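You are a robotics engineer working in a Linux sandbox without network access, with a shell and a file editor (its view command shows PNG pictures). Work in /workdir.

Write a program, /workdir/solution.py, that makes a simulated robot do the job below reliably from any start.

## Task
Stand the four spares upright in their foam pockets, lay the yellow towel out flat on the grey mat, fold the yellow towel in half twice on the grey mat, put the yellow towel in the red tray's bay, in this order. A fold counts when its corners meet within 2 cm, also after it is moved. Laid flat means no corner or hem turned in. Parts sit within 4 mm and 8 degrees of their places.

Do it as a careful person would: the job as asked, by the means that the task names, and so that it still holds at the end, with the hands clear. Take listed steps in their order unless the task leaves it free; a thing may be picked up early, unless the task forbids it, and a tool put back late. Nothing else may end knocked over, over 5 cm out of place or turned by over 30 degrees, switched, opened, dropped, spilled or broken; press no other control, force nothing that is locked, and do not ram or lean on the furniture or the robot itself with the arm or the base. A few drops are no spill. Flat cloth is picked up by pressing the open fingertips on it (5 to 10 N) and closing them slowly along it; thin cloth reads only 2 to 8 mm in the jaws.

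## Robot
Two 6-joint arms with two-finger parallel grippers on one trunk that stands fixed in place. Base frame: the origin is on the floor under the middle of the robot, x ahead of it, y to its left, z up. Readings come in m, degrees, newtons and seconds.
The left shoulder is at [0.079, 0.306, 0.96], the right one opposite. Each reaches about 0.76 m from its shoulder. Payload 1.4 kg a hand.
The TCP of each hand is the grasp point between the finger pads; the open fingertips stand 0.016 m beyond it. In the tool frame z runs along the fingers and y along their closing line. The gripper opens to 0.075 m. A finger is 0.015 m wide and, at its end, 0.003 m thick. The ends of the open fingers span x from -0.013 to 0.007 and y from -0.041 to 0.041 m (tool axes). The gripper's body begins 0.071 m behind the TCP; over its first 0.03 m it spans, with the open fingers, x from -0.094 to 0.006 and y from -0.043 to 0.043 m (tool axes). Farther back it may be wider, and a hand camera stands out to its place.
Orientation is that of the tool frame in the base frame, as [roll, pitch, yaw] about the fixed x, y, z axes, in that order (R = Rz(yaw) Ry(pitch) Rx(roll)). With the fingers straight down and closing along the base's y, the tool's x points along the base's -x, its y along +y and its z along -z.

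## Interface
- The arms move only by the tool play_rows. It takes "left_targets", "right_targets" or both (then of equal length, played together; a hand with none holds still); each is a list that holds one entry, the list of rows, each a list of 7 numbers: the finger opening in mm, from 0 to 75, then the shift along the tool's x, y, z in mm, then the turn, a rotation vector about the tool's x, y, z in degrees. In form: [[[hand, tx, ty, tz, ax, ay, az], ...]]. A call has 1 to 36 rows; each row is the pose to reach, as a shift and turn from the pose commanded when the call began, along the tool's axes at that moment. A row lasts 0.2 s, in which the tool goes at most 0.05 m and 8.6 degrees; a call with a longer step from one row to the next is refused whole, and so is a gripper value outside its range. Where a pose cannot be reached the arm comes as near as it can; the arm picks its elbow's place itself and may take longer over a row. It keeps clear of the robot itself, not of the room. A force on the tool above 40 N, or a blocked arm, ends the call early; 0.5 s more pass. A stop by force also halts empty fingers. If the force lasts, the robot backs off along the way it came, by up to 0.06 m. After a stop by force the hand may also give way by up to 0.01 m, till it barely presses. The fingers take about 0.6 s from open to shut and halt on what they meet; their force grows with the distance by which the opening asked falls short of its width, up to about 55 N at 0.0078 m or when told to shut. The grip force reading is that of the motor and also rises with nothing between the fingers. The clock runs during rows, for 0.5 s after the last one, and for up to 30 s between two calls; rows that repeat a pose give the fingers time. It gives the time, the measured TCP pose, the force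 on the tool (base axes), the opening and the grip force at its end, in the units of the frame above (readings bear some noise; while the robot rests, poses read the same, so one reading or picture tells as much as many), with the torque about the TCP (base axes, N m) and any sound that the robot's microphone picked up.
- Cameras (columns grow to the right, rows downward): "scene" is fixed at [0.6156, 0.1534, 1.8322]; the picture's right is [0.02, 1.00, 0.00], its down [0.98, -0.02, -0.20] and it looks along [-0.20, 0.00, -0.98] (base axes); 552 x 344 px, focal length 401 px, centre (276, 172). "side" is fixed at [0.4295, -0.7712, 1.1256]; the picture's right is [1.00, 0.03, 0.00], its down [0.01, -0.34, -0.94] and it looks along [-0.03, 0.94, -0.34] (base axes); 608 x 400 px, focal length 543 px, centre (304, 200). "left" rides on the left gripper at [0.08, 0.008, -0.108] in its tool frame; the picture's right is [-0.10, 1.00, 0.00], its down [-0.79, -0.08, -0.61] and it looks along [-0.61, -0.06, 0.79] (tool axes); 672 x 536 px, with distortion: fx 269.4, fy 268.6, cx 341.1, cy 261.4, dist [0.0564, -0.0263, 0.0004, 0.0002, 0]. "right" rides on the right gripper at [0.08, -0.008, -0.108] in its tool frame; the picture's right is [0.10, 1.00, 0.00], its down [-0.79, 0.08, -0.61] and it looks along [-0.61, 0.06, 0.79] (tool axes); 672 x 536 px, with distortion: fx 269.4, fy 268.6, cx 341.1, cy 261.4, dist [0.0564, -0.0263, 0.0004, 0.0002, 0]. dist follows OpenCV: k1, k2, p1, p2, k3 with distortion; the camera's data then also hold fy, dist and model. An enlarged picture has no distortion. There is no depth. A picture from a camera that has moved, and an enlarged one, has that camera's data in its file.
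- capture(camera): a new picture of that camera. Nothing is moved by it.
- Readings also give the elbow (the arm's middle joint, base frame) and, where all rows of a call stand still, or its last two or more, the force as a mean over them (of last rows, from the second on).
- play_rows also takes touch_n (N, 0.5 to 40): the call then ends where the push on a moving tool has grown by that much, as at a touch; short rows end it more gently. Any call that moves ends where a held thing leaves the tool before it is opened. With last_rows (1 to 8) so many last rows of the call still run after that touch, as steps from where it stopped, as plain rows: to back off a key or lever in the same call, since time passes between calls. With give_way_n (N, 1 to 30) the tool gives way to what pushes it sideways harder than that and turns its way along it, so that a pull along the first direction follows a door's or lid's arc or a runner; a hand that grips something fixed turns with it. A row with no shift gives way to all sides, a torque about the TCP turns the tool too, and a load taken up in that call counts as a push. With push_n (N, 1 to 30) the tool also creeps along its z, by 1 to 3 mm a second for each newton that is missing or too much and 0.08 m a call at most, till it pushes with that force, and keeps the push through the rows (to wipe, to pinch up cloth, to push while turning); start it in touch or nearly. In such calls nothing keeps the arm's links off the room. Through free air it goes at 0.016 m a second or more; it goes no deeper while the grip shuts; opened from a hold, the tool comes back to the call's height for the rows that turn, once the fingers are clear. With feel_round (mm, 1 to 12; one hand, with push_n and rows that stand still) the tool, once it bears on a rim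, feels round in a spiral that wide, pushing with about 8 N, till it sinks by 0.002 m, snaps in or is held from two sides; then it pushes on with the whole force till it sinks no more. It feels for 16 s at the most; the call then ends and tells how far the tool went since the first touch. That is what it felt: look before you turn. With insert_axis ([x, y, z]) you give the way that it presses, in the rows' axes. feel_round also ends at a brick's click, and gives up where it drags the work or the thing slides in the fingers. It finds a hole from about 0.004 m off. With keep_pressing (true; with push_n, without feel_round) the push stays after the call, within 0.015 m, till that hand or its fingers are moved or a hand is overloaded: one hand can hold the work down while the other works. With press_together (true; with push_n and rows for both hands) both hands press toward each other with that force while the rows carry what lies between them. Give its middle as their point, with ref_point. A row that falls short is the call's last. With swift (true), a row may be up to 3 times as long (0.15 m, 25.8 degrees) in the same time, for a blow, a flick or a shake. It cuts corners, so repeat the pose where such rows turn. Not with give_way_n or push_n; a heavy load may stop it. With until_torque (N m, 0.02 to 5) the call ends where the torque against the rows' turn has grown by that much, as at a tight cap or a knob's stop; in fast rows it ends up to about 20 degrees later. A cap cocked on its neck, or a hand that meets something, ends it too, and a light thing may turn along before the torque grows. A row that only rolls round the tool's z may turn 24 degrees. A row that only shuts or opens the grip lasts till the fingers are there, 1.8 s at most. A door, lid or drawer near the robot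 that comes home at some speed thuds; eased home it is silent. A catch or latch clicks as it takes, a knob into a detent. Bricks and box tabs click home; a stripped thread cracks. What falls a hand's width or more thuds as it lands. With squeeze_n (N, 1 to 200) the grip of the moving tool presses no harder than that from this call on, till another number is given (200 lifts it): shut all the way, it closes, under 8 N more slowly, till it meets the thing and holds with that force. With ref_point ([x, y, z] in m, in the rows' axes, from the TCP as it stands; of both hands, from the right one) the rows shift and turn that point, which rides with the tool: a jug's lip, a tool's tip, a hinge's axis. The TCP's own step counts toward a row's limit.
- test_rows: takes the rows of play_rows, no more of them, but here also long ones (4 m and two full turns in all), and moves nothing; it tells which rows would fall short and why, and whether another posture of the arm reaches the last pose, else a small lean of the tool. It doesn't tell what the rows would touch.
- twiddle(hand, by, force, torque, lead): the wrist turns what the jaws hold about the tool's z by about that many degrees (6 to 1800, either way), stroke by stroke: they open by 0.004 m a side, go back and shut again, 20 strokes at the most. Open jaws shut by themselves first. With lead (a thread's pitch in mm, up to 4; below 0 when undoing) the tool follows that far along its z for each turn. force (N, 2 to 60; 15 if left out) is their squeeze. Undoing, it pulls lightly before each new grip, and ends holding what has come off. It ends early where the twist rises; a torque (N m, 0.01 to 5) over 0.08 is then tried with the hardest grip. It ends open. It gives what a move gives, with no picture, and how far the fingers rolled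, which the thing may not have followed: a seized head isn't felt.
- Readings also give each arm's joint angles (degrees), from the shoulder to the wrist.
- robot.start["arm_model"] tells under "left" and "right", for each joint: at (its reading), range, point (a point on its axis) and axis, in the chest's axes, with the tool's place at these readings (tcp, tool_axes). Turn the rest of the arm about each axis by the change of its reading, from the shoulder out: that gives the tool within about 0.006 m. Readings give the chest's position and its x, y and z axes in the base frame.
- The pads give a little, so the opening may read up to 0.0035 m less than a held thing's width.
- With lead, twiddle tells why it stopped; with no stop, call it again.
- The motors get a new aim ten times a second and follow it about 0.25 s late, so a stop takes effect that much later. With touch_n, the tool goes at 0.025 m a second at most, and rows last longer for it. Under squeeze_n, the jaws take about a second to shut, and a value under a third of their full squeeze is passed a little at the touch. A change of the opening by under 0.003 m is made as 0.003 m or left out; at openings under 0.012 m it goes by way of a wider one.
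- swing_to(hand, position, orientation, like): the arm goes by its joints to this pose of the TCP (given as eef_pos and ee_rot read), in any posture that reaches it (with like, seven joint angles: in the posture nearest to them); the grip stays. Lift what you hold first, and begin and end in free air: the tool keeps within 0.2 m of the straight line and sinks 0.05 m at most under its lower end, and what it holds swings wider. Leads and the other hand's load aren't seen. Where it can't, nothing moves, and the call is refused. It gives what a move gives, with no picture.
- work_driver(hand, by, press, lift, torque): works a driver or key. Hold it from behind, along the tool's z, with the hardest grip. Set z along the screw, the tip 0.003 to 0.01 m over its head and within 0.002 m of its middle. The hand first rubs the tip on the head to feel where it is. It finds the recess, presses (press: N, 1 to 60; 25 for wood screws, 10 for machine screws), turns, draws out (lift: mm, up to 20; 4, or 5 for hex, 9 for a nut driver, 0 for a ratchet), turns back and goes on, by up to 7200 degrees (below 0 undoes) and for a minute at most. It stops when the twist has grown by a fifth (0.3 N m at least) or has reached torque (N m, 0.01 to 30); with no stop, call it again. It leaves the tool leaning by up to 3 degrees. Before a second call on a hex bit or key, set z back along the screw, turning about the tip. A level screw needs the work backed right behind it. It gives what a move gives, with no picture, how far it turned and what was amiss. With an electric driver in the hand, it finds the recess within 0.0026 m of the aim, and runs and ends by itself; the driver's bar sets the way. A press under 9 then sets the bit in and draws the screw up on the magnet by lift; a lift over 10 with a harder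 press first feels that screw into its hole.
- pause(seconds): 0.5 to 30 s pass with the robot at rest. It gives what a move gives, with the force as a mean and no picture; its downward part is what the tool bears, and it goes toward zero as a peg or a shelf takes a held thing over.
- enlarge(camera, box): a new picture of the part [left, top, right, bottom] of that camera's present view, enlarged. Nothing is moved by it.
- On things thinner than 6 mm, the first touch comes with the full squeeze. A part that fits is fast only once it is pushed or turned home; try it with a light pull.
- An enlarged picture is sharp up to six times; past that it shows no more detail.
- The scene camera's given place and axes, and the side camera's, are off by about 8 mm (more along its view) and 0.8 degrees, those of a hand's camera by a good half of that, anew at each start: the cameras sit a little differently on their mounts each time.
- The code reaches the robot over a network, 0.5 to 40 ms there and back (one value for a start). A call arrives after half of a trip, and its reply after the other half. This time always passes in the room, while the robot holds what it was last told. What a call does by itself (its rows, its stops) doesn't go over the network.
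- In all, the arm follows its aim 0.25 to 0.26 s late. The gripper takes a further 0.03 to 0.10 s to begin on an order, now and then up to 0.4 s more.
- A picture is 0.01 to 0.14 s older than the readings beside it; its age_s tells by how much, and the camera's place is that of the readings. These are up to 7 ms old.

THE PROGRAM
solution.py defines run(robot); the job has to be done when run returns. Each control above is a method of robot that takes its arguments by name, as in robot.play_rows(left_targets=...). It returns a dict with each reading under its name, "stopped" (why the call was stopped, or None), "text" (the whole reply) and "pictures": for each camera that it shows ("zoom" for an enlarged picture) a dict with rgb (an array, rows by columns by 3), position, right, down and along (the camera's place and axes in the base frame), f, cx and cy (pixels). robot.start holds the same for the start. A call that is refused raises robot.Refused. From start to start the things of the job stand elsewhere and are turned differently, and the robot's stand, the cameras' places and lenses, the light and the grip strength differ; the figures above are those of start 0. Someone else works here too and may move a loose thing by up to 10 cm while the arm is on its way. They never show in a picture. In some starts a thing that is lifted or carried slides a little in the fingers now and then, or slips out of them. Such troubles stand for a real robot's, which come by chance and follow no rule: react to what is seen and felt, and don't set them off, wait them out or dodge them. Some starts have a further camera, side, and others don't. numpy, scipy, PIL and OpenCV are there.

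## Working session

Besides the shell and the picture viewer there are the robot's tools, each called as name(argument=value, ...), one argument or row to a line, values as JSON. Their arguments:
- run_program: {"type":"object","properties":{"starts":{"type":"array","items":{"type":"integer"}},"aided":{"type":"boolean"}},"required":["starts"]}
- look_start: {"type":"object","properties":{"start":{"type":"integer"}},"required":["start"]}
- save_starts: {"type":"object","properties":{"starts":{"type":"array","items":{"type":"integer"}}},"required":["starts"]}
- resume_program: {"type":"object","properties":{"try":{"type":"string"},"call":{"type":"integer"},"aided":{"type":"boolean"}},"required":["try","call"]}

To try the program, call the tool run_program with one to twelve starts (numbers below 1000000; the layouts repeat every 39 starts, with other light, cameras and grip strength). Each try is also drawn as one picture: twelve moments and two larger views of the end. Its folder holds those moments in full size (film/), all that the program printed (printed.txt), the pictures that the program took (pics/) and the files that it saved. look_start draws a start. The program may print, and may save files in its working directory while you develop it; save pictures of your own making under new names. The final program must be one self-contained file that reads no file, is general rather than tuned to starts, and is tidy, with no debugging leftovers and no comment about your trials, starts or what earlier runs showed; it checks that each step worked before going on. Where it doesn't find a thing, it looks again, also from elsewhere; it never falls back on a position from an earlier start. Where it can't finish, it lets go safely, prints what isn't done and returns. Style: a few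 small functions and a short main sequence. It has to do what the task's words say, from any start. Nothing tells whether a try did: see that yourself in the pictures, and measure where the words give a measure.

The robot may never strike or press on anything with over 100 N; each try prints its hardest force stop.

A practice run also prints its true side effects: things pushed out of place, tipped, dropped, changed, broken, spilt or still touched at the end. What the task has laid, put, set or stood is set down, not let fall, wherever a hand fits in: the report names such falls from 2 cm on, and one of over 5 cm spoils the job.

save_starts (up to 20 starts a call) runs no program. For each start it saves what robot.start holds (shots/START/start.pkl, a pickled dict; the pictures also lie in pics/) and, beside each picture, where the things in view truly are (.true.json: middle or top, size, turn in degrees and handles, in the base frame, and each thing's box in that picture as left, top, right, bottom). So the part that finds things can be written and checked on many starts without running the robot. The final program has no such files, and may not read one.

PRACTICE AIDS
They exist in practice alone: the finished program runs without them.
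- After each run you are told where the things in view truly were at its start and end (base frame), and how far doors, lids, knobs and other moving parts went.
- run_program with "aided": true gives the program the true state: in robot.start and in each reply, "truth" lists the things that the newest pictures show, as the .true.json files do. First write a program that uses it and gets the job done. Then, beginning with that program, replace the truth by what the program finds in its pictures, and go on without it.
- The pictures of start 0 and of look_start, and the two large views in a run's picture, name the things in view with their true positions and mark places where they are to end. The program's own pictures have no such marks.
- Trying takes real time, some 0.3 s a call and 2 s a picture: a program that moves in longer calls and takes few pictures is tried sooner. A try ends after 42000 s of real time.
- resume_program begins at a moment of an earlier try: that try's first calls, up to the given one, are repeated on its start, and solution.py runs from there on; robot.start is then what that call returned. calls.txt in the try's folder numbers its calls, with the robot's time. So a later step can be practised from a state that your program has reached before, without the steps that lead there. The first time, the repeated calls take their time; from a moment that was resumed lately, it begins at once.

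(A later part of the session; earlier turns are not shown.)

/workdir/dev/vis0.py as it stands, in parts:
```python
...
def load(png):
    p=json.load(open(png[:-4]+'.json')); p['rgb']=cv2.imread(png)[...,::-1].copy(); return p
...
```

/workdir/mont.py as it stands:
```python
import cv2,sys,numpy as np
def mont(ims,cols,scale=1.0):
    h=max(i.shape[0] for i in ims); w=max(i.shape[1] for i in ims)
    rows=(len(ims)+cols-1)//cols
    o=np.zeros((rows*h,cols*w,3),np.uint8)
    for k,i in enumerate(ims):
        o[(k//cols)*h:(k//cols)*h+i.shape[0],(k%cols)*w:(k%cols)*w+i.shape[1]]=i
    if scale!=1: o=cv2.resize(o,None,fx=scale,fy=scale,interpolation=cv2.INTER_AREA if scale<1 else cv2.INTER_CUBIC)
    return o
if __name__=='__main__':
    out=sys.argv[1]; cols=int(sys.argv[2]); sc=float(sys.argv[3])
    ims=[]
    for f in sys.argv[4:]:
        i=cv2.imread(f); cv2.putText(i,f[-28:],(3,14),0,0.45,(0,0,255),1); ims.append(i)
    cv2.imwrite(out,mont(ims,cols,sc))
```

View /workdir/runs/027_start61/film.png

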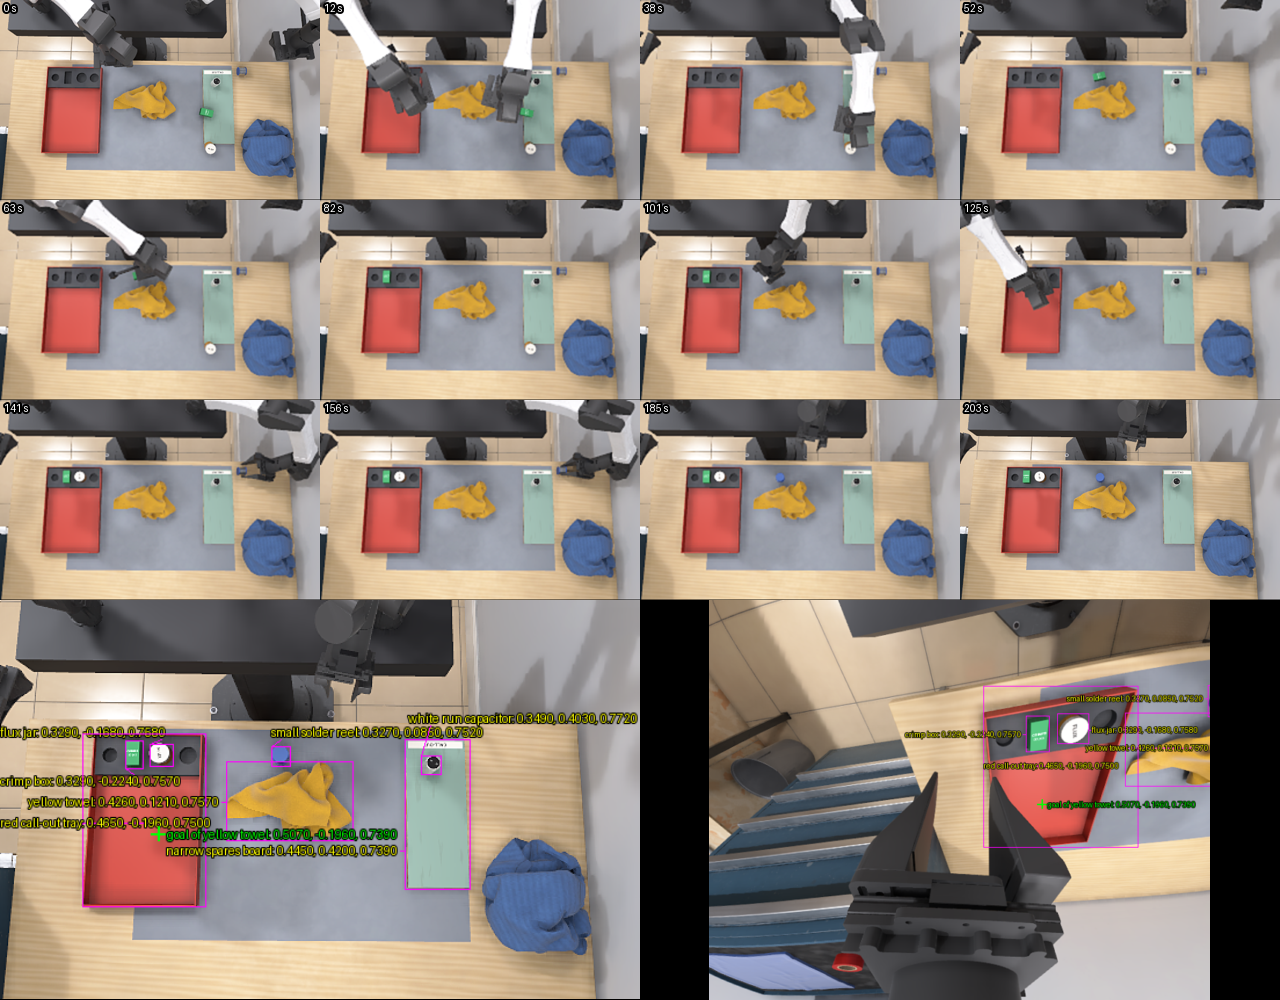

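```bash
cd /workdir && grep -B12 -A3 -E "^SHORT 176" runs/027_start61/log.txt | cut -c1-250; grep -n "" runs/027_start61/calls.txt | sed -n '118,128p' | cut -c1-400; python3 -c "
import pickle,numpy as np
s=pickle.load(open('shots/22/start.pkl','rb')); m=s['arm_model']['left']
for k,v in m.items(): print(k,np.round(v,3).tolist())
"
```

```text
   view 68 near
   hold 1.54 [ 0.7 -0.2 -2.7] [ 0.3 -0.6 -0.4] 0.035
SPARE hold solder reel t=165.6 at [0.329 0.07  0.834] tilt 1.4 seat [-15.6 197.8  75.6] False | true tilt 2 foot 0.817 err [ 2.9 -3.6 -0.4]
   t=168.7 left p=[0.3436 0.0652 0.7509] e=[ 4.2 -3.   0.1] r=[-0.1 -0.6 -0.3] tilt=56 F=[-1.6  1.1  4.9] w=0.035 g=31.2 dq=[ 0.   0.6 -0.9 -0.3 -0.  -0.4]
   grip 169.7 [(0.049, 0.0)] None
   t=171.2 left p=[0.346  0.0629 0.8004] e=[ 3.2 -3.1  1.6] r=[-0.3 -0.8 -0.2] tilt=57 F=[-0.2 -0.2 -2.2] w=0.049 g=0.1 dq=[ 0.1  0.6 -0.4 -1.   0.  -0.2]
   look left 160 d [ 0.6  1.  -0.8] [0.1 0.2 0.3] sd [0.4 1.4 0.8]
   view 69 left
   view 70 near
   find solder reel [0.3423 0.0653 0.7501] [(1, 1.62), (2, 1.81), (1, 1.17), (90, 0.19), (83, -0.08)]
SPARE released solder reel t=171.2 at [0.344 0.067 0.751] tilt 1.6 seat [ -0.1 194.6  -7.5] False | true tilt 0 foot 0.735 err [ 3.4 -4.9 -1.5]
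plan solder reel right pocket price 0.10 tries 1 pick tilt 2 place tilt 0 open 0.020 [ 0.3441 -0.128   0.758 ]
SHORT 176.0 None ["row 14 (row 14: the arm would meet the robot's body; short by 0.011 m and 3.0 degrees)"]
TROUBLE 176.0 an arm cannot go there
SHORT 177.5 None ["row 1 (row 1: the arm would meet the robot's body; short by 0.024 m and 7.0 degrees)"]
TROUBLE 177.5 an arm cannot go there
118:118 165.6 s play_rows
119:119 165.6 s capture
120:120 165.7 s enlarge
121:121 168.7 s play_rows
122:122 169.7 s play_rows
123:123 171.2 s play_rows
124:124 171.3 s capture
125:125 171.3 s enlarge
126:126 175.2 s play_rows
127:127 176.0 s swing_to
128:128 176.7 s play_rows
at [2.45, -3.93, 0.0, 114.9, 68.87, 90.04, 2.12]
range [[-148.0, 173.0], [-88.0, 118.0], [0.0, 0.0], [2.0, 175.0], [-88.0, 88.0], [2.0, 178.0], [-118.0, 118.0]]
point [[0.06, 0.3, -0.041], [0.08, 0.299, 0.0], [0.08, 0.299, 0.0], [0.062, 0.3, 0.263], [0.312, 0.289, 0.232], [0.352, 0.288, 0.158], [0.312, 0.289, 0.122]]
axis [[0.0, 0.0, -1.0], [0.043, 0.999, 0.0], [0.0, 0.0, 0.0], [0.043, 0.999, 0.0], [0.043, 0.999, 0.0], [0.999, -0.043, 0.003], [-0.003, -0.001, 1.0]]Traceback (most recent call last):
  File "<string>", line 4, in <module>
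    for k,v in m.items(): print(k,np.round(v,3).tolist())
                                  ~~~~~~~~^^^^^
    return _wrapfunc(a, 'round', decimals=decimals, out=out)
    return _wrapit(obj, method, *args, **kwds)
    result = getattr(arr, method)(*args, **kwds)
numpy._core._exceptions._UFuncOutputCastingError: Cannot cast ufunc 'multiply' output from dtype('float64') to dtype('bool') with casting rule 'same_kind'
```

```bash
cd /workdir && grep -B22 -A8 -E "^SHORT 248" runs/027_start48/log.txt | cut -c1-230; grep -h -E "^(SHORT|STOP)" runs/0{15,17,18,24,26}_*/log.txt | sed -E 's/[0-9.]+//g' | sort | uniq -c
```

```text
   view 75 right
   view 76 near
   hold 0.85 [0. 0. 0.] [0. 0. 0.] 0.029
SPARE hold capacitor t=233.8 at [0.266 0.008 0.779] tilt 0.9 seat [ 33.2 267.6  12.6] False | true tilt 0 foot 0.756 err [-1.3  1.5 -2.4]
plan capacitor right pocket price 0.00 tries 1 pick tilt 0 place tilt 1 open 0.021 [ 0.2324 -0.2594  0.766 ]
   t=239.4 right p=[ 0.2289 -0.2614  0.782 ] e=[3.  1.9 0.3] r=[ 0.3 -0.3 -0.1] tilt=10 F=[-2.  -2.1 -0.2] w=0.029 g=30.3 dq=[ 0.1  0.1 -0.5 -0.  -0.2  0.1]
   look right 185 d [0.7 3.3 0.8] [ 0.8 -0.5 -0.7] sd [0.4 0.2 0.7]
   view 77 right
   view 78 near
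   hold 1.41 [-3.2  0.2  4.8] [ 0.6  2.4 -0.3] 0.029
SPARE hold capacitor t=239.4 at [ 0.238 -0.253  0.785] tilt 11.0 seat [ 5.9  6.6 19.2] False | true tilt 9 foot 0.765 err [ 2.7  1.7 -6.9]
   line 0.75 foam [ 0.1 -0.1 -0.1]
   t=244.7 right p=[ 0.2281 -0.2628  0.7687] e=[ 3.7  1.6 11. ] r=[-0.2  0.   0.1] tilt=2 F=[-0.9  4.2 25.4] w=0.029 g=30.2 dq=[ 0.5 -2.1 -1.7  3.9  0.2  0.4]
   look right 178 d [ 0.1 -0.3  0.2] [-0.  -0.   0.6] sd [0.3 0.2 0.7]
   view 79 right
   view 80 near
   hold 1.35 [-3.7  0.2  5.2] [ 0.2  1.6 -0. ] 0.029
SPARE hold capacitor t=244.7 at [ 0.239 -0.256  0.768] tilt 1.8 seat [7.  3.5 2.1] False | true tilt 2 foot 0.754 err [  6.4   4.5 -11.9]
   line 0.68 foam [-0.1  0.1  0.1]
TRIAL capacitor ok true 0.754 2 sq 30 dirtool -179 dirout 17 n 3 dz 11.2 off [7.2 3.4 2.1] tilt 1.9 yaw 75.6 slip 1.6
   t=246.6 right p=[ 0.2328 -0.2628  0.7991] e=[4.6 0.3 2.1] r=[ 0.2 -0.7  0.2] tilt=3 F=[-0.9  1.3 -2.6] w=0.029 g=30.6 dq=[-0.2 -0.3 -0.5  0.  -0.1 -0.4]
plan capacitor right pocket price 0.00 tries 1 pick tilt 2 place tilt 4 open 0.021 [ 0.2324 -0.2594  0.766 ]
SHORT 248.3 None ["row 6 (row 6: the arm would meet the robot's body; short by 0.003 m and 8.0 degrees)"]
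   t=249.9 right p=[ 0.2303 -0.2606  0.778 ] e=[ 1.1 -2.4 -2.2] r=[-0.6 -0.4 -1.3] tilt=6 F=[-2.3  1.  -0.3] w=0.029 g=30.5 dq=[-0.5  0.1  0.4 -1.   0.5  0.9]
   grip 250.8 [(0.039, 0.1)] None
   t=252.4 right p=[ 0.2314 -0.2602  0.8289] e=[ 1.6 -0.1  0.1] r=[-0.3 -1.  -1.5] tilt=5 F=[-0.6  0.1 -2.5] w=0.039 g=0.1 dq=[-0.2 -0.9  0.6 -0.7  0.2  1.4]
TROUBLE 252.4 an arm cannot go there
   t=254.6 right p=[ 0.2686 -0.3573  0.9792] e=[-4.  -0.5 -0.8] r=[-0.2 -0.5 -1.5] tilt=1 F=[-2.3  1.9 -2. ] w=0.039 g=0.0 dq=[-0.6 -1.3  1.4 -0.6  0.   0.9]
   view 81 zoom
   view 82 zoom
survey foam [ 0.4  1.  -0. ] 0.87
      1 SHORT  None ['row  (row : the arm would meet the other arm; short by  m and  degrees)']
      1 SHORT left ["row  (row : the arm can't take that pose from this posture; short by  m and  degrees)"]
      3 SHORT left ['row  (row : joint  at its end ( is at the shoulder); short by  m and  degrees)']
      2 SHORT left ['row  (row : the arm would meet the other arm; short by  m and  degrees)']
      1 SHORT right ["row  (row : the arm would meet the robot's body; short by  m and  degrees)"]
      1 SHORT right ['row  (row : joint  at its end ( is at the shoulder); short by  m and  degrees)']
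      2 SHORT right ['row  (row : the arm is stretched; short by  m and  degrees)']
      4 SHORT right ['row  (row : the arm would meet the other arm; short by  m and  degrees)']
      1 STOP  stopped in row  (right hand): the held thing left the tool; the commanded pose is now the measured one []
      1 STOP stopped in row  (left hand): the arm was blocked (forearm on something outside); the commanded pose is now t
      2 STOP stopped in row  (left hand): the held thing left the tool; the commanded pose is now the measured one
      1 STOP stopped in row  (right hand): the force on the tool passed its limit at  N (the readings are from after t
      1 STOP stopped in row  (right hand): the force on the tool passed its limit at  N (the readings are from after th
      4 STOP stopped in row  (right hand): the held thing left the tool; the commanded pose is now the measured one
```

```bash
cd /workdir && grep -E "^(SPARE|plan|TROUBLE|   find|   hold)" runs/027_start46/log.txt | grep -i -E "crimp|hold " | sed -E 's/ +/ /g' | cut -c1-190 | head -48
```

```text
 find crimp box [0.567 0.5038 0.7604] [(0, 1.47), (22, 1.23), (25, 1.24), (90, 1.03), (90, 1.1), (91, 0.96), (88, 1.01), (179, 1.61)]
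SPARE survey crimp box t=18.8 at [0.566 0.503 0.759] tilt 179.0 seat [183.3 674.8 2.4] False | true tilt 0 foot 0.744 err [-0.8 -0. -0.6]
plan crimp box left lay price 1.40 tries 5 pick tilt 56 place tilt 34 open 0.020 [0.3643 0.2657 0.749 ]
 find crimp box [0.5663 0.5026 0.7594] [(0, 1.8), (0, 1.75), (3, 1.4), (90, 1.1), (90, 1.02), (89, 1.05), (91, 0.92), (180, 1.91)]
SPARE approach crimp box t=29.3 at [0.568 0.502 0.761] tilt 179.8 seat [184.6 674.4 3.7] False | true tilt 0 foot 0.744 err [ 0.5 -0.4 0.7]
plan crimp box left lay price 1.41 tries 5 pick tilt 56 place tilt 34 open 0.020 [0.3643 0.2657 0.749 ]
 hold 1.91 [-1.1 0.5 -0.1] [-1.8 -0.6 -1.5] 0.0508
SPARE hold crimp box t=36.1 at [0.576 0.508 0.789] tilt 179.4 seat [192.8 680.2 32.4] False | true tilt 1 foot 0.771 err [3.7 0.4 2.4]
plan crimp box left lay price 0.00 tries 5 pick tilt 56 place tilt 35 open 0.021 [0.3643 0.2657 0.7494]
 hold 1.85 [-0.4 -0.3 0.3] [-1.4 -0.1 -0.3] 0.0508
SPARE hold crimp box t=42.6 at [0.37 0.267 0.781] tilt 90.7 seat [-12.5 439.5 23.8] False | true tilt 90 foot 0.767 err [-0.1 -1.8 -1.2]
 find crimp box [0.3634 0.2665 0.7479] [(0, 1.55), (12, 1.3), (12, 1.34), (90, 2.0), (90, 1.86), (88, 1.68), (92, 1.55), (180, 1.37)]
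SPARE released crimp box t=47.1 at [0.366 0.267 0.749] tilt 90.0 seat [-17.1 439.1 -8.1] False | true tilt 90 foot 0.735 err [ 0.4 -2.2 -0.1]
plan crimp box left stand price 1.10 tries 1 pick tilt 34 place tilt 56 open 0.014 [0.3793 0.0407 0.751 ]
 find crimp box [0.3659 0.2669 0.7489] [(0, 1.26), (40, 0.87), (27, 0.98), (90, 2.0), (90, 1.86), (87, 1.43), (93, 1.31), (180, 1.37)]
SPARE approach crimp box t=56.8 at [0.364 0.271 0.745] tilt 90.0 seat [-18.7 442.8 -11.6] False | true tilt 90 foot 0.735 err [-1.2 1.5 -3.6]
plan crimp box left lay price 1.72 tries 5 pick tilt 0 place tilt 0 open 0.014 [0.3793 0.0407 0.749 ]
 find crimp box [0.3642 0.2706 0.7454] [(1, 1.38), (12, 1.0), (38, 0.99), (90, 1.86), (89, 1.78), (89, 1.81), (89, 1.73), (180, 1.3)]
SPARE approach crimp box t=67.7 at [0.365 0.27 0.746] tilt 89.6 seat [-18.2 442.7 -11.3] False | true tilt 90 foot 0.735 err [-0.8 1.3 -3.3]
plan crimp box left lay price 0.33 tries 52 pick tilt 0 place tilt 0 open 0.014 [0.3793 0.0407 0.749 ]
 hold 1.92 [-0.2 -0.4 1.1] [-0.4 0.4 -0.5] 0.0506
SPARE hold crimp box t=73.3 at [0.366 0.27 0.769] tilt 90.0 seat [-17.1 442.5 11.8] False | true tilt 90 foot 0.759 err [ 0.4 1.2 -4.2]
plan crimp box left lay price 0.00 tries 39 pick tilt 1 place tilt 0 open 0.015 [0.3793 0.0407 0.7492]
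 hold 1.95 [-0.2 0.2 -0.3] [ 0.1 -0.1 0.2] 0.0506
SPARE hold crimp box t=77.1 at [0.38 0.043 0.764] tilt 89.3 seat [ -2.9 215.2 7.2] False | true tilt 89 foot 0.752 err [ 0.1 1.9 -1.8]
 find crimp box [0.3788 0.0419 0.7473] [(0, 1.24), (31, 1.04), (32, 1.08), (90, 1.61), (90, 2.0), (89, 1.95), (89, 1.57), (180, 1.36)]
SPARE released crimp box t=80.9 at [0.38 0.041 0.748] tilt 89.7 seat [ -2.9 213.2 -8.9] False | true tilt 90 foot 0.735 err [ 0. 0.9 -0.9]
plan crimp box left lay price 0.06 tries 1 pick tilt 0 place tilt 0 open 0.020 [0.3793 0.0407 0.749 ]
 find crimp box [0.38 0.0409 0.7481] [(1, 1.11), (22, 1.08), (32, 1.0), (89, 1.76), (90, 1.72), (89, 1.71), (89, 1.61), (179, 1.26)]
SPARE approach crimp box t=89.7 at [0.38 0.04 0.748] tilt 89.4 seat [ -3.1 212.1 -9. ] False | true tilt 90 foot 0.735 err [-0.1 -0.2 -1. ]
plan crimp box left lay price 0.08 tries 41 pick tilt 1 place tilt 0 open 0.020 [0.3793 0.0407 0.749 ]
 hold 1.8 [-1.8 0. 0.6] [-0.1 0.3 0.5] 0.0506
SPARE hold crimp box t=95.9 at [0.379 0.04 0.769] tilt 90.1 seat [ -3.5 211.8 12.4] False | true tilt 90 foot 0.757 err [-0.5 -0.5 -2.6]
plan crimp box left lay price 0.00 tries 30 pick tilt 0 place tilt 0 open 0.021 [0.3793 0.0407 0.7491]
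 hold 1.9 [ 0.1 -0.4 2.1] [ 0.4 -2.7 -0.1] 0.0506
SPARE hold crimp box t=103.0 at [0.381 0.04 0.762] tilt 87.1 seat [ -2.2 212.5 4.6] False | true tilt 93 foot 0.749 err [ 0.8 2.1 -2.4]
 find crimp box [0.3781 0.043 0.7472] [(0, 1.1), (28, 0.91), (30, 0.95), (90, 1.9), (90, 1.48), (89, 1.85), (89, 1.54), (180, 1.21)]
SPARE released crimp box t=106.8 at [0.38 0.043 0.747] tilt 89.7 seat [ -3.2 214.9 -10.3] False | true tilt 90 foot 0.735 err [-0.3 0.5 -2.3]
plan crimp box left lay price 0.06 tries 1 pick tilt 0 place tilt 0 open 0.020 [0.3793 0.0407 0.749 ]
 find crimp box [0.3797 0.0426 0.7467] [(1, 1.35), (4, 1.42), (17, 1.07), (90, 1.75), (90, 1.86), (89, 1.63), (89, 1.81), (180, 1.32)]
SPARE approach crimp box t=115.6 at [0.38 0.042 0.748] tilt 89.6 seat [ -3.4 214.3 -8.8] False | true tilt 90 foot 0.735 err [-0.4 -0.1 -0.8]
plan crimp box left lay price 0.07 tries 41 pick tilt 0 place tilt 0 open 0.020 [0.3793 0.0407 0.749 ]
 hold 1.93 [-2. -0.3 1.1] [ 0.2 0.4 -0. ] 0.0506
SPARE hold crimp box t=121.9 at [0.379 0.042 0.767] tilt 90.2 seat [ -3.8 214.4 9.9] False | true tilt 90 foot 0.755 err [ 0.1 -0.9 -2.1]
plan crimp box left lay price 0.00 tries 28 pick tilt 0 place tilt 0 open 0.021 [0.3793 0.0407 0.749 ]
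 hold 1.92 [-0.2 -0.3 3.1] [ 0.2 -1.2 0.2] 0.0506
SPARE hold crimp box t=128.4 at [0.381 0.04 0.763] tilt 88.9 seat [ -2.4 212.2 5.6] False | true tilt 88 foot 0.751 err [ 0.6 1.9 -2.4]
 find crimp box [0.3778 0.0397 0.7463] [(1, 1.24), (14, 0.99), (34, 1.07), (90, 1.99), (90, 1.64), (84, 1.42), (89, 1.23), (179, 1.35)]
```

View /workdir/runs/027_start46/film.png

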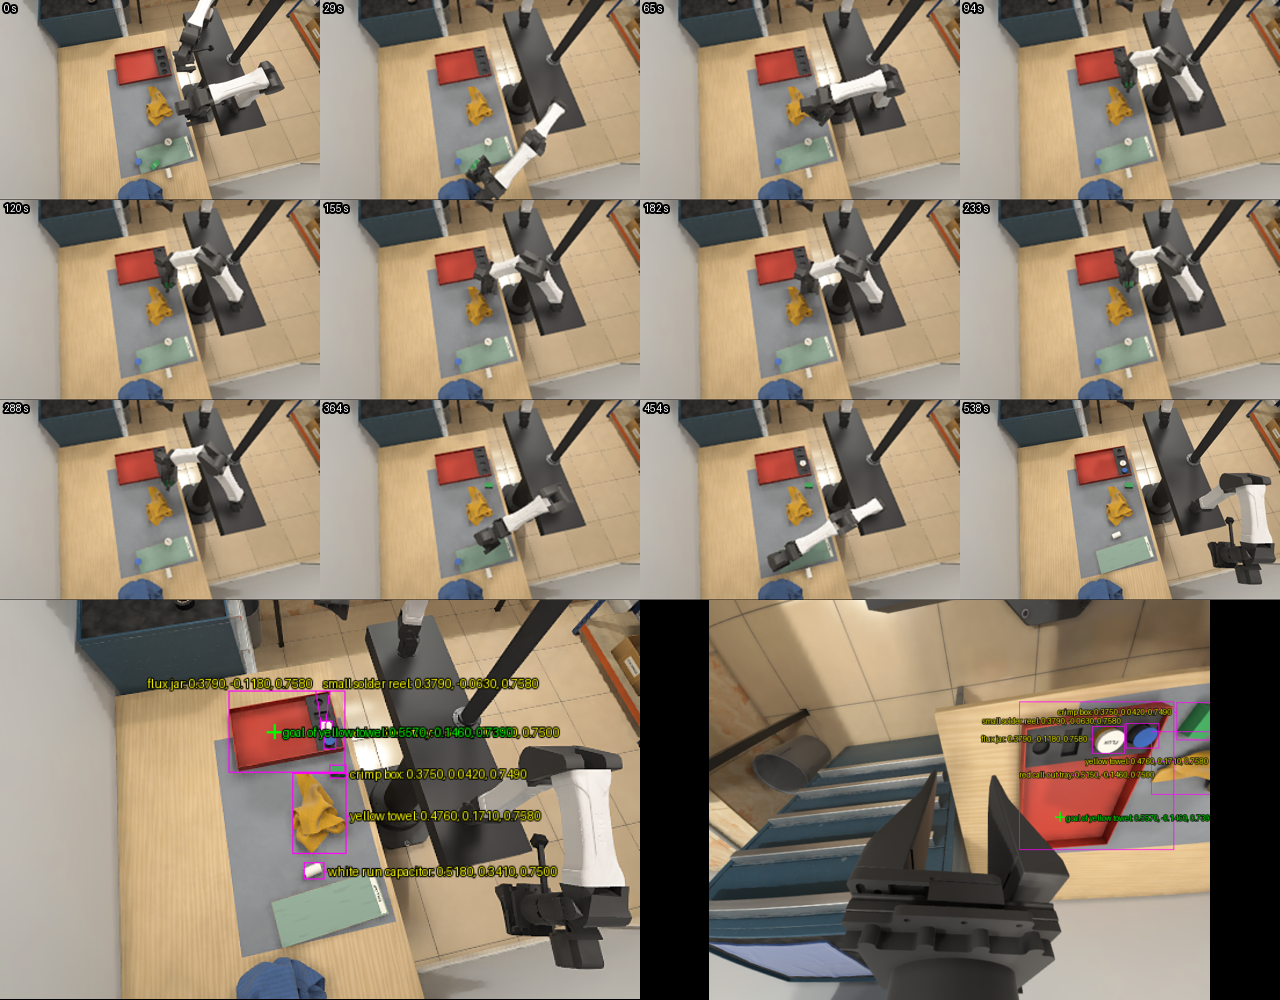

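```bash
cd /workdir && cat dev/show.py; ls runs/027_start46 | head -20; ls runs/027_start46/pics | head; for d in runs/027_*; do python3 - $d <<'EOF'
import json,sys,glob
f=sorted(glob.glob(sys.argv[1]+'/pics/*scene.json'))[0]; j=json.load(open(f)); print(sys.argv[1],j['position'],j['along'],j['right'],j['f'],j['cx'])
EOF
done
```

```text
import sys,pickle,glob,cv2,numpy as np
sys.path[:0]=['/workdir']
from mont import mont
def show(d,ids,cols=4,size=400,out='v/a.png',gain=True):
    ims=[]
    for f in sorted(glob.glob(d+'/v*.pkl')):
        n=int(f.split('/v')[-1][:3]); tag=f.split('_')[-1][:-4]
        if n in ids or tag in ids:
            k=pickle.load(open(f,'rb')); im=k['picture']['rgb'][...,::-1].copy()
            if gain: im=np.clip(im*min(3,230/np.percentile(im,99)),0,255).astype(np.uint8)
            im=cv2.resize(im,None,fx=size/im.shape[1],fy=size/im.shape[1],interpolation=cv2.INTER_AREA)
            cv2.putText(im,f"{d.split('start')[-1]}:{n} {tag} t={k['t']}",(3,14),0,0.45,(0,0,255),1); ims.append(im)
    return ims
if __name__=='__main__':
    cols=int(sys.argv[1]); size=int(sys.argv[2]); ims=[]
    for spec in sys.argv[3:]:
        d,ids=spec.split(':'); ids=[int(i) if i.isdigit() else i for i in ids.split(',')]
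        ims+=show('runs/'+d,ids,size=size)
    cv2.imwrite('v/a.png',mont(ims,cols))
calls.txt
film
film.png
log.txt
pics
printed.txt
solution.py
v001_left.pkl
v002_right.pkl
v003_left.pkl
v004_right.pkl
v005_left.pkl
v006_right.pkl
v007_zoom.pkl
v008_zoom.pkl
v009_zoom.pkl
v010_zoom.pkl
v011_zoom.pkl
v012_zoom.pkl
v013_zoom.pkl
000_left.json
000_left.png
000_right.json
000_right.png
000_scene.json
000_scene.png
000_side.json
000_side.png
002_scene.json
002_scene.png
runs/027_start39 [0.8425, 0.4057, 2.0999] [-0.2605, -0.1506, -0.9537] [-0.5005, 0.8657, 0.0] 442.3 276.0
runs/027_start40 [0.494, 0.3091, 2.1901] [-0.0588, -0.1488, -0.9871] [-0.93, 0.3676, 0.0] 407.7 276.0
runs/027_start41 [0.4677, 0.5491, 1.7794] [-0.1197, -0.3089, -0.9435] [-0.9325, 0.3613, 0.0] 284.6 276.0
runs/027_start42 [0.6156, 0.1236, 1.7946] [-0.2696, 0.0046, -0.963] [0.0171, 0.9999, 0.0] 368.5 276.0
runs/027_start44 [0.7023, 0.0206, 1.7871] [-0.332, 0.0903, -0.939] [0.2624, 0.965, 0.0] 472.6 276.0
runs/027_start46 [0.5327, 0.4807, 1.7708] [-0.0708, -0.3205, -0.9446] [-0.9764, 0.2158, 0.0] 295.9 276.0
runs/027_start48 [0.5711, 0.3333, 2.1484] [-0.1844, -0.1307, -0.9741] [-0.5783, 0.8158, 0.0] 425.4 276.0
runs/027_start49 [0.4124, -0.0177, 1.8254] [-0.0156, 0.0913, -0.9957] [0.9856, 0.1689, 0.0] 252.3 276.0
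runs/027_start52 [0.6997, -0.1467, 1.7735] [-0.2956, 0.2316, -0.9268] [0.6168, 0.7871, 0.0] 357.9 276.0
runs/027_start53 [0.4733, 0.1588, 1.8341] [-0.1794, 0.0096, -0.9837] [0.0537, 0.9986, 0.0] 437.4 276.0
runs/027_start58 [0.2188, 0.0303, 2.1762] [0.0674, 0.0582, -0.996] [0.6536, -0.7568, 0.0] 442.4 276.0
runs/027_start61 [0.5677, 0.1576, 1.8037] [-0.1327, -0.0026, -0.9912] [-0.0199, 0.9998, 0.0] 422.4 276.0
```

```bash
cd /workdir && grep -n -E "view|find|SPARE" runs/027_start46/log.txt | sed -n 7,34p | cut -c1-170; python3 dev/show.py 4 320 027_start46:9,10,17,18,19,20,23,24
```

```text
26:   view 7 zoom
27:   view 8 zoom
29:   view 9 zoom
30:   view 10 zoom
31:   find crimp box [0.567  0.5038 0.7604] [(0, 1.47), (22, 1.23), (25, 1.24), (90, 1.03), (90, 1.1), (91, 0.96), (88, 1.01), (179, 1.61)]
32:   view 11 zoom
33:   view 12 zoom
34:   find flux jar [0.4671 0.3973 0.761 ] [(0, 1.42), (1, 1.36), (8, 1.33), (90, -0.2), (90, -1.04), (56, 0.21), (126, -1.13), (180, -1.06)]
35:   view 13 zoom
36:   view 14 zoom
37:   find solder reel [0.6545 0.4678 0.7613] [(1, 1.51), (8, 1.47), (16, 1.32), (90, 0.57), (117, 0.74)]
38:   view 15 zoom
39:   view 16 zoom
40:   find capacitor [0.5021 0.5606 0.7505] [(1, -0.52), (46, 0.71), (43, 0.74), (89, 1.69), (90, 1.46), (89, 1.72), (87, 1.4), (179, 1.06)]
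41:SPARE survey crimp box t=18.8 at [0.566 0.503 0.759] tilt 179.0 seat [183.3 674.8   2.4] False | true tilt 0 foot 0.744 err [-0.8 -0.  -0.6]
42:SPARE survey flux jar t=18.8 at [0.467 0.398 0.76 ] tilt 0.1 seat [ 83.5 512.5   2.5] False | true tilt 0 foot 0.744 err [-1.  -0.6 -0.8]
43:SPARE survey solder reel t=18.8 at [0.655 0.466 0.761] tilt 1.0 seat [271.8 526.7   2.6] False | true tilt 0 foot 0.744 err [-0.6  0.  -0.4]
44:SPARE survey capacitor t=18.8 at [0.502 0.561 0.752] tilt 88.7 seat [119.8 787.  -13.7] False | true tilt 90 foot 0.732 err [ 0.1 -0.1  2.3]
48:   view 17 left
49:   view 18 near
50:   find crimp box [0.5663 0.5026 0.7594] [(0, 1.8), (0, 1.75), (3, 1.4), (90, 1.1), (90, 1.02), (89, 1.05), (91, 0.92), (180, 1.91)]
51:SPARE approach crimp box t=29.3 at [0.568 0.502 0.761] tilt 179.8 seat [184.6 674.4   3.7] False | true tilt 0 foot 0.744 err [ 0.5 -0.4  0.7]
57:   view 19 left
58:   view 20 near
60:SPARE hold crimp box t=36.1 at [0.576 0.508 0.789] tilt 179.4 seat [192.8 680.2  32.4] False | true tilt 1 foot 0.771 err [3.7 0.4 2.4]
64:   view 21 left
65:   view 22 near
67:SPARE hold crimp box t=42.6 at [0.37  0.267 0.781] tilt 90.7 seat [-12.5 439.5  23.8] False | true tilt 90 foot 0.767 err [-0.1 -1.8 -1.2]
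```

View /workdir/v/a.png

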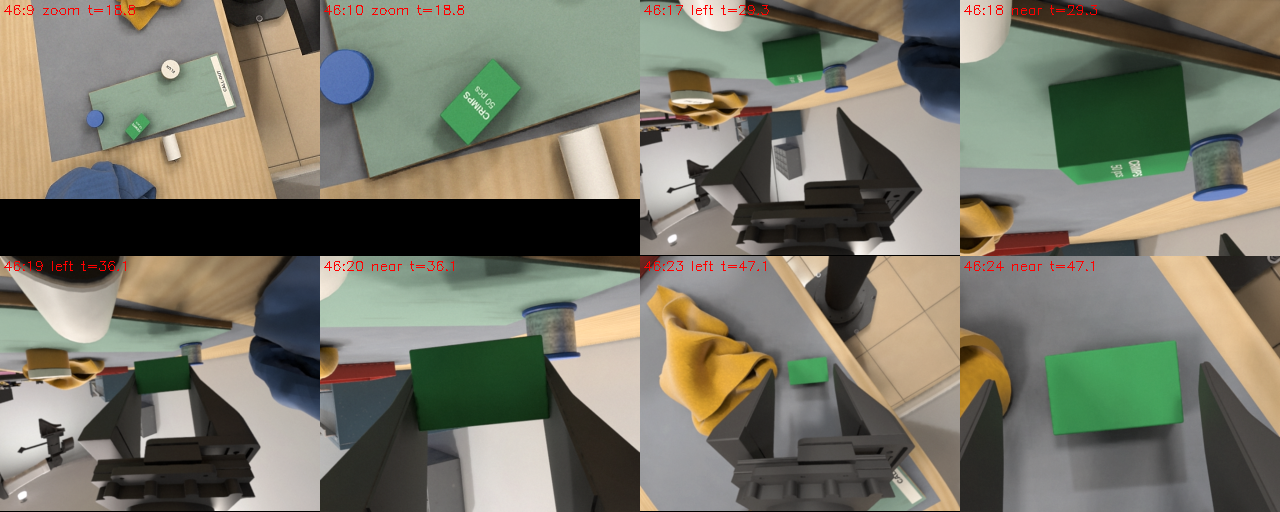

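```bash
cd /workdir && for r in 46 58 49; do echo == $r; grep -E "^(SPARE|plan|TROUBLE|TRIAL|   find|   hold|   view)" runs/027_start$r/log.txt | awk '/view/{v=$2; next} /   hold/{h=$2; next} /capacitor/{print v, ($0~/SPARE hold/?h:""), $0}' | sed -E 's/ +/ /g; s/capacitor//; s/seat \[[^]]*\]//' | cut -c1-190 | tail -n +4 | grep -v " plan " | tail -26; done
```

```text
== 46
72 SPARE survey  t=189.7 at [0.503 0.561 0.75 ] tilt 89.5  False | true tilt 90 foot 0.732 err [ 0.2 0.2 -0.4]
128 find  [0.5025 0.5609 0.7495] [(1, -0.54), (41, 0.65), (48, 0.71), (89, 1.74), (90, 1.38), (89, 1.73), (91, 1.46), (179, 1.11)]
128 SPARE survey  t=356.1 at [0.503 0.561 0.749] tilt 89.4  False | true tilt 90 foot 0.732 err [ 0.2 0.2 -0.5]
153 find  [0.5025 0.5609 0.7494] [(1, -0.55), (37, 0.55), (43, 0.65), (89, 1.7), (90, 1.3), (89, 1.59), (85, 1.36), (179, 1.11)]
153 SPARE survey  t=439.7 at [0.503 0.561 0.749] tilt 89.4  False | true tilt 90 foot 0.732 err [ 0.2 0.2 -0.5]
171 find  [0.5025 0.5609 0.7494] [(0, 0.02), (32, 0.48), (33, 0.4), (89, 1.77), (90, 1.42), (88, 1.69), (89, 1.35), (180, 0.84)]
171 SPARE approach  t=507.3 at [0.505 0.561 0.749] tilt 88.8  False | true tilt 90 foot 0.732 err [ 2.6 0.6 -0.5]
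173 0.85 SPARE hold  t=514.1 at [0.511 0.562 0.77 ] tilt 89.6  False | true tilt 91 foot 0.754 err [ 5.4 0.7 -1.1]
175 1.19 SPARE hold  t=519.2 at [0.471 0.341 0.774] tilt 90.2  False | true tilt 92 foot 0.756 err [ 2.6 1.8 -0.5]
177 find  [0.4677 0.3392 0.7488] [(0, 0.33), (29, 0.66), (31, 0.68), (89, 1.93), (90, 1.43), (89, 1.81), (90, 1.43), (180, 0.67)]
177 SPARE released  t=523.7 at [0.467 0.337 0.75 ] tilt 88.6  False | true tilt 90 foot 0.733 err [ 2.4 -0.5 0.4]
179 find  [0.467 0.3373 0.7503] [(0, -0.3), (37, -0.28), (58, 0.13), (90, 0.25), (90, -0.51), (80, 0.47), (98, -0.39), (180, -0.43)]
179 TROUBLE 528.7 the  is not where it was seen
184 find  [0.5253 0.3435 0.7505] [(0, -0.04), (26, 0.45), (48, 0.48), (90, 1.61), (89, 1.78), (89, 1.73), (87, 1.62), (180, 0.76)]
184 SPARE survey  t=534.3 at [0.526 0.343 0.749] tilt 89.2  False | true tilt 90 foot 0.735 err [-0. 0.4 -0.8]
190 find  [0.5256 0.3426 0.7491] [(0, -0.04), (34, 0.43), (44, 0.37), (90, 1.64), (89, 1.77), (99, 1.16), (81, 1.31), (180, 0.78)]
190 SPARE survey  t=534.3 at [0.526 0.343 0.749] tilt 89.1  False | true tilt 90 foot 0.735 err [ 0. 0.2 -0.7]
== 58
79 find  [0.2122 0.3828 0.7595] [(1, -0.17), (29, 0.16), (35, -0.02), (90, 0.12), (90, -0.17), (83, 0.12), (95, -0.14), (180, 0.15)]
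80 find  [ 0.2764 -0.0227 0.7595] [(1, 1.68), (3, 1.83), (3, 1.83), (90, -0.74), (90, -0.47), (90, -0.69), (90, -0.81), (179, 0.44)]
80 SPARE survey  t=231.6 at [ 0.276 -0.019 0.759] tilt 2.9  False | true tilt 0 foot 0.735 err [-2.8 -5.6 -1.2]
82 find  [ 0.2756 -0.0192 0.7588] [(0, 0.5), (30, 0.83), (29, 0.92), (90, -0.53), (90, -0.62), (59, -0.09), (121, -0.91), (180, -0.4)]
82 SPARE approach  t=237.1 at [ 0.291 -0.014 0.763] tilt 29.1  False | true tilt 0 foot 0.735 err [11.2 -1.1 2.5]
84 find  [ 0.2908 -0.0139 0.7629] [(1, 0.28), (29, 0.52), (35, 0.65), (90, -0.54), (90, -0.99), (50, 0.21), (125, -0.86), (180, -0.81)]
84 TROUBLE 242.1 the  is not where it was seen
88 find  [0.2087 0.4449 0.7595] [(1, -0.18), (21, 0.05), (34, -0.0), (90, 0.01), (90, 0.01), (89, 0.05), (91, -0.02), (180, 0.24)]
89 find  [0.2101 0.386 0.7595] [(1, -0.27), (16, 0.2), (22, 0.12), (90, 0.14), (90, -0.13), (86, 0.1), (96, -0.06), (180, 0.08)]
90 find  [0.2135 0.3761 0.7595] [(1, -0.28), (21, 0.17), (30, 0.25), (90, 0.18), (90, -0.22), (74, -0.04), (109, 0.01), (180, 0.21)]
91 find  [ 0.2752 -0.0209 0.7595] [(1, 1.67), (3, 1.78), (3, 1.82), (90, -0.57), (90, -0.88), (61, -0.31), (118, -0.82), (179, 0.3)]
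91 SPARE survey  t=246.5 at [ 0.276 -0.019 0.759] tilt 3.1  False | true tilt 0 foot 0.735 err [-2.8 -5.7 -1.3]
93 find  [ 0.2757 -0.0193 0.7587] [(0, 0.5), (31, 0.76), (30, 0.77), (90, -0.53), (90, -0.9), (64, 0.04), (115, -0.66), (180, -0.54)]
93 TROUBLE 252.1 the  is not where it was seen
97 find  [0.2085 0.4387 0.7595] [(1, -0.22), (32, 0.11), (26, -0.04), (90, -0.15), (90, -0.05), (84, 0.1), (98, -0.05), (180, 0.2)]
98 find  [0.2126 0.3853 0.7595] [(1, -0.16), (25, 0.19), (21, 0.07), (90, 0.25), (90, -0.04), (93, 0.04), (88, -0.12), (180, 0.05)]
99 find  [ 0.2741 -0.02 0.7595] [(1, 1.67), (3, 1.83), (3, 1.71), (90, -0.57), (90, -0.73), (67, -0.61), (112, -0.69), (179, 0.37)]
99 SPARE survey  t=255.9 at [ 0.276 -0.019 0.759] tilt 2.8  False | true tilt 0 foot 0.735 err [-2.9 -5.5 -1.4]
101 find  [ 0.2756 -0.0192 0.7586] [(1, 1.04), (18, 0.77), (27, 0.8), (90, -0.41), (90, -0.8), (63, 0.06), (113, -0.58), (180, -0.42)]
101 SPARE approach  t=261.4 at [ 0.28 -0.019 0.759] tilt 0.6  False | true tilt 0 foot 0.735 err [ 1.4 -5.9 -0.8]
103 0.85 SPARE hold  t=266.8 at [ 0.281 -0.022 0.78 ] tilt 0.5  False | true tilt 0 foot 0.756 err [ 2.1 -4. -0.8]
105 1.6 SPARE hold  t=272.2 at [ 0.25 -0.277 0.79 ] tilt 9.6  False | true tilt 10 foot 0.764 err [-2.6 -5.5 -1.6]
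107 1.18 SPARE hold  t=276.7 at [ 0.25 -0.28 0.767] tilt 1.3  False | true tilt 0 foot 0.743 err [-2.8 -5.1 -0.9]
107 TRIAL  ok true 0.743 0 sq 30 dirtool 180 dirout 9 n 3 dz 4.6 off [ 1.9 -0.3 0.7] tilt 1.3 yaw -15.9 slip 1.3
109 SPARE survey  t=282.3 at [ 0.249 -0.279 0.766] tilt 0.0  True | true tilt 0 foot 0.741 err [-3.4 -5.1 0. ]
157 SPARE survey  t=731.2 at [ 0.249 -0.279 0.766] tilt 0.0  True | true tilt 0 foot 0.741 err [-3.4 -5.2 0. ]
== 49
70 find  [0.5594 0.4753 0.7663] [(0, 1.76), (0, 1.73), (0, 1.69), (90, 0.43), (90, -0.05), (87, 0.59), (92, -0.11), (180, 0.68)]
70 SPARE approach  t=200.9 at [0.56 0.473 0.769] tilt 0.1  False | true tilt 0 foot 0.744 err [ 1.9 -0.1 -0.2]
72 1.24 SPARE hold  t=207.4 at [0.56 0.472 0.789] tilt 0.6  False | true tilt 1 foot 0.761 err [ 3.6 -0.1 1.8]
74 0.86 SPARE hold  t=213.9 at [0.37 0.035 0.775] tilt 1.4  False | true tilt 1 foot 0.751 err [ 0.9 -1.4 -1.6]
76 find  [0.3665 0.0363 0.7589] [(1, 0.92), (26, 0.81), (20, 0.74), (90, -0.15), (90, -0.45), (69, -0.05), (107, -0.37), (180, -0.18)]
76 SPARE released  t=217.8 at [0.369 0.036 0.758] tilt 0.6  False | true tilt 0 foot 0.735 err [ 2. -0.9 -1.5]
78 find  [0.3691 0.0363 0.7585] [(0, 0.87), (32, 0.89), (28, 0.83), (90, -0.75), (90, -0.77), (67, -0.55), (116, -0.97), (180, -0.55)]
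78 SPARE approach  t=228.9 at [0.376 0.045 0.762] tilt 31.8  False | true tilt 0 foot 0.735 err [8. 6.4 1.4]
80 0.85 SPARE hold  t=234.8 at [0.374 0.042 0.781] tilt 30.7  False | true tilt 1 foot 0.754 err [8.5 5.9 1.4]
82 0.97 SPARE hold  t=239.3 at [ 0.371 -0.278 0.774] tilt 29.5  False | true tilt 39 foot 0.765 err [ 10.2 0.7 -20.2]
84 1.26 SPARE hold  t=245.0 at [ 0.364 -0.279 0.763] tilt 3.1  False | true tilt 11 foot 0.754 err [ 22.5 -1.5 -18.7]
84 TRIAL  ok true 0.754 11 sq 30 dirtool -164 dirout -19 n 3 dz 6.2 off [ 0.6 1.1 -2.9] tilt 3.1 yaw -15.4 slip 2.6
87 find  [ 0.3643 -0.2786 0.7633] [(1, 1.64), (15, 0.45), (15, 0.41), (90, -0.4), (90, -0.59), (64, -0.1), (112, -0.47), (179, 0.45)]
87 SPARE survey  t=251.7 at [ 0.336 -0.278 0.778] tilt 0.6  False | true tilt 0 foot 0.755 err [-0.2 -2. -2.2]
89 find  [ 0.3357 -0.2781 0.7778] [(0, 1.6), (1, 1.41), (0, 1.52), (90, -0.16), (90, -0.41), (73, -0.05), (110, -0.65), (180, 0.35)]
89 SPARE approach  t=255.2 at [ 0.337 -0.277 0.779] tilt 0.4  False | true tilt 0 foot 0.755 err [ 0.8 -0.9 -0.7]
91 1.37 SPARE hold  t=260.5 at [ 0.337 -0.278 0.802] tilt 0.1  False | true tilt 0 foot 0.778 err [ 1.1 -1.6 -1.4]
93 1.17 SPARE hold  t=263.1 at [ 0.368 -0.279 0.79 ] tilt 7.8  False | true tilt 9 foot 0.763 err [ 2. 0.5 -0.7]
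95 0.85 SPARE hold  t=267.9 at [ 0.365 -0.279 0.765] tilt 0.3  False | true tilt 1 foot 0.741 err [ 3.1 -0.7 -0.9]
95 TRIAL  ok true 0.741 1 sq 30 dirtool -159 dirout -18 n 3 dz 1.1 off [ 1.6 1.4 -1.2] tilt 0.3 yaw 15.6 slip 0.0
97 SPARE survey  t=274.4 at [ 0.362 -0.278 0.766] tilt 0.0  True | true tilt 0 foot 0.741 err [0.3 0.5 0. ]
130 SPARE survey  t=530.5 at [ 0.362 -0.278 0.766] tilt 0.0  True | true tilt 0 foot 0.741 err [0.3 0.4 0. ]
```

```bash
cd /workdir && python3 dev/show.py 5 300 027_start46:173,175,177,179,184 027_start58:82,84,93,101,103 027_start49:74,76,78,80,84 027_start48:74,76,78,80
```

```text
(no output)
```

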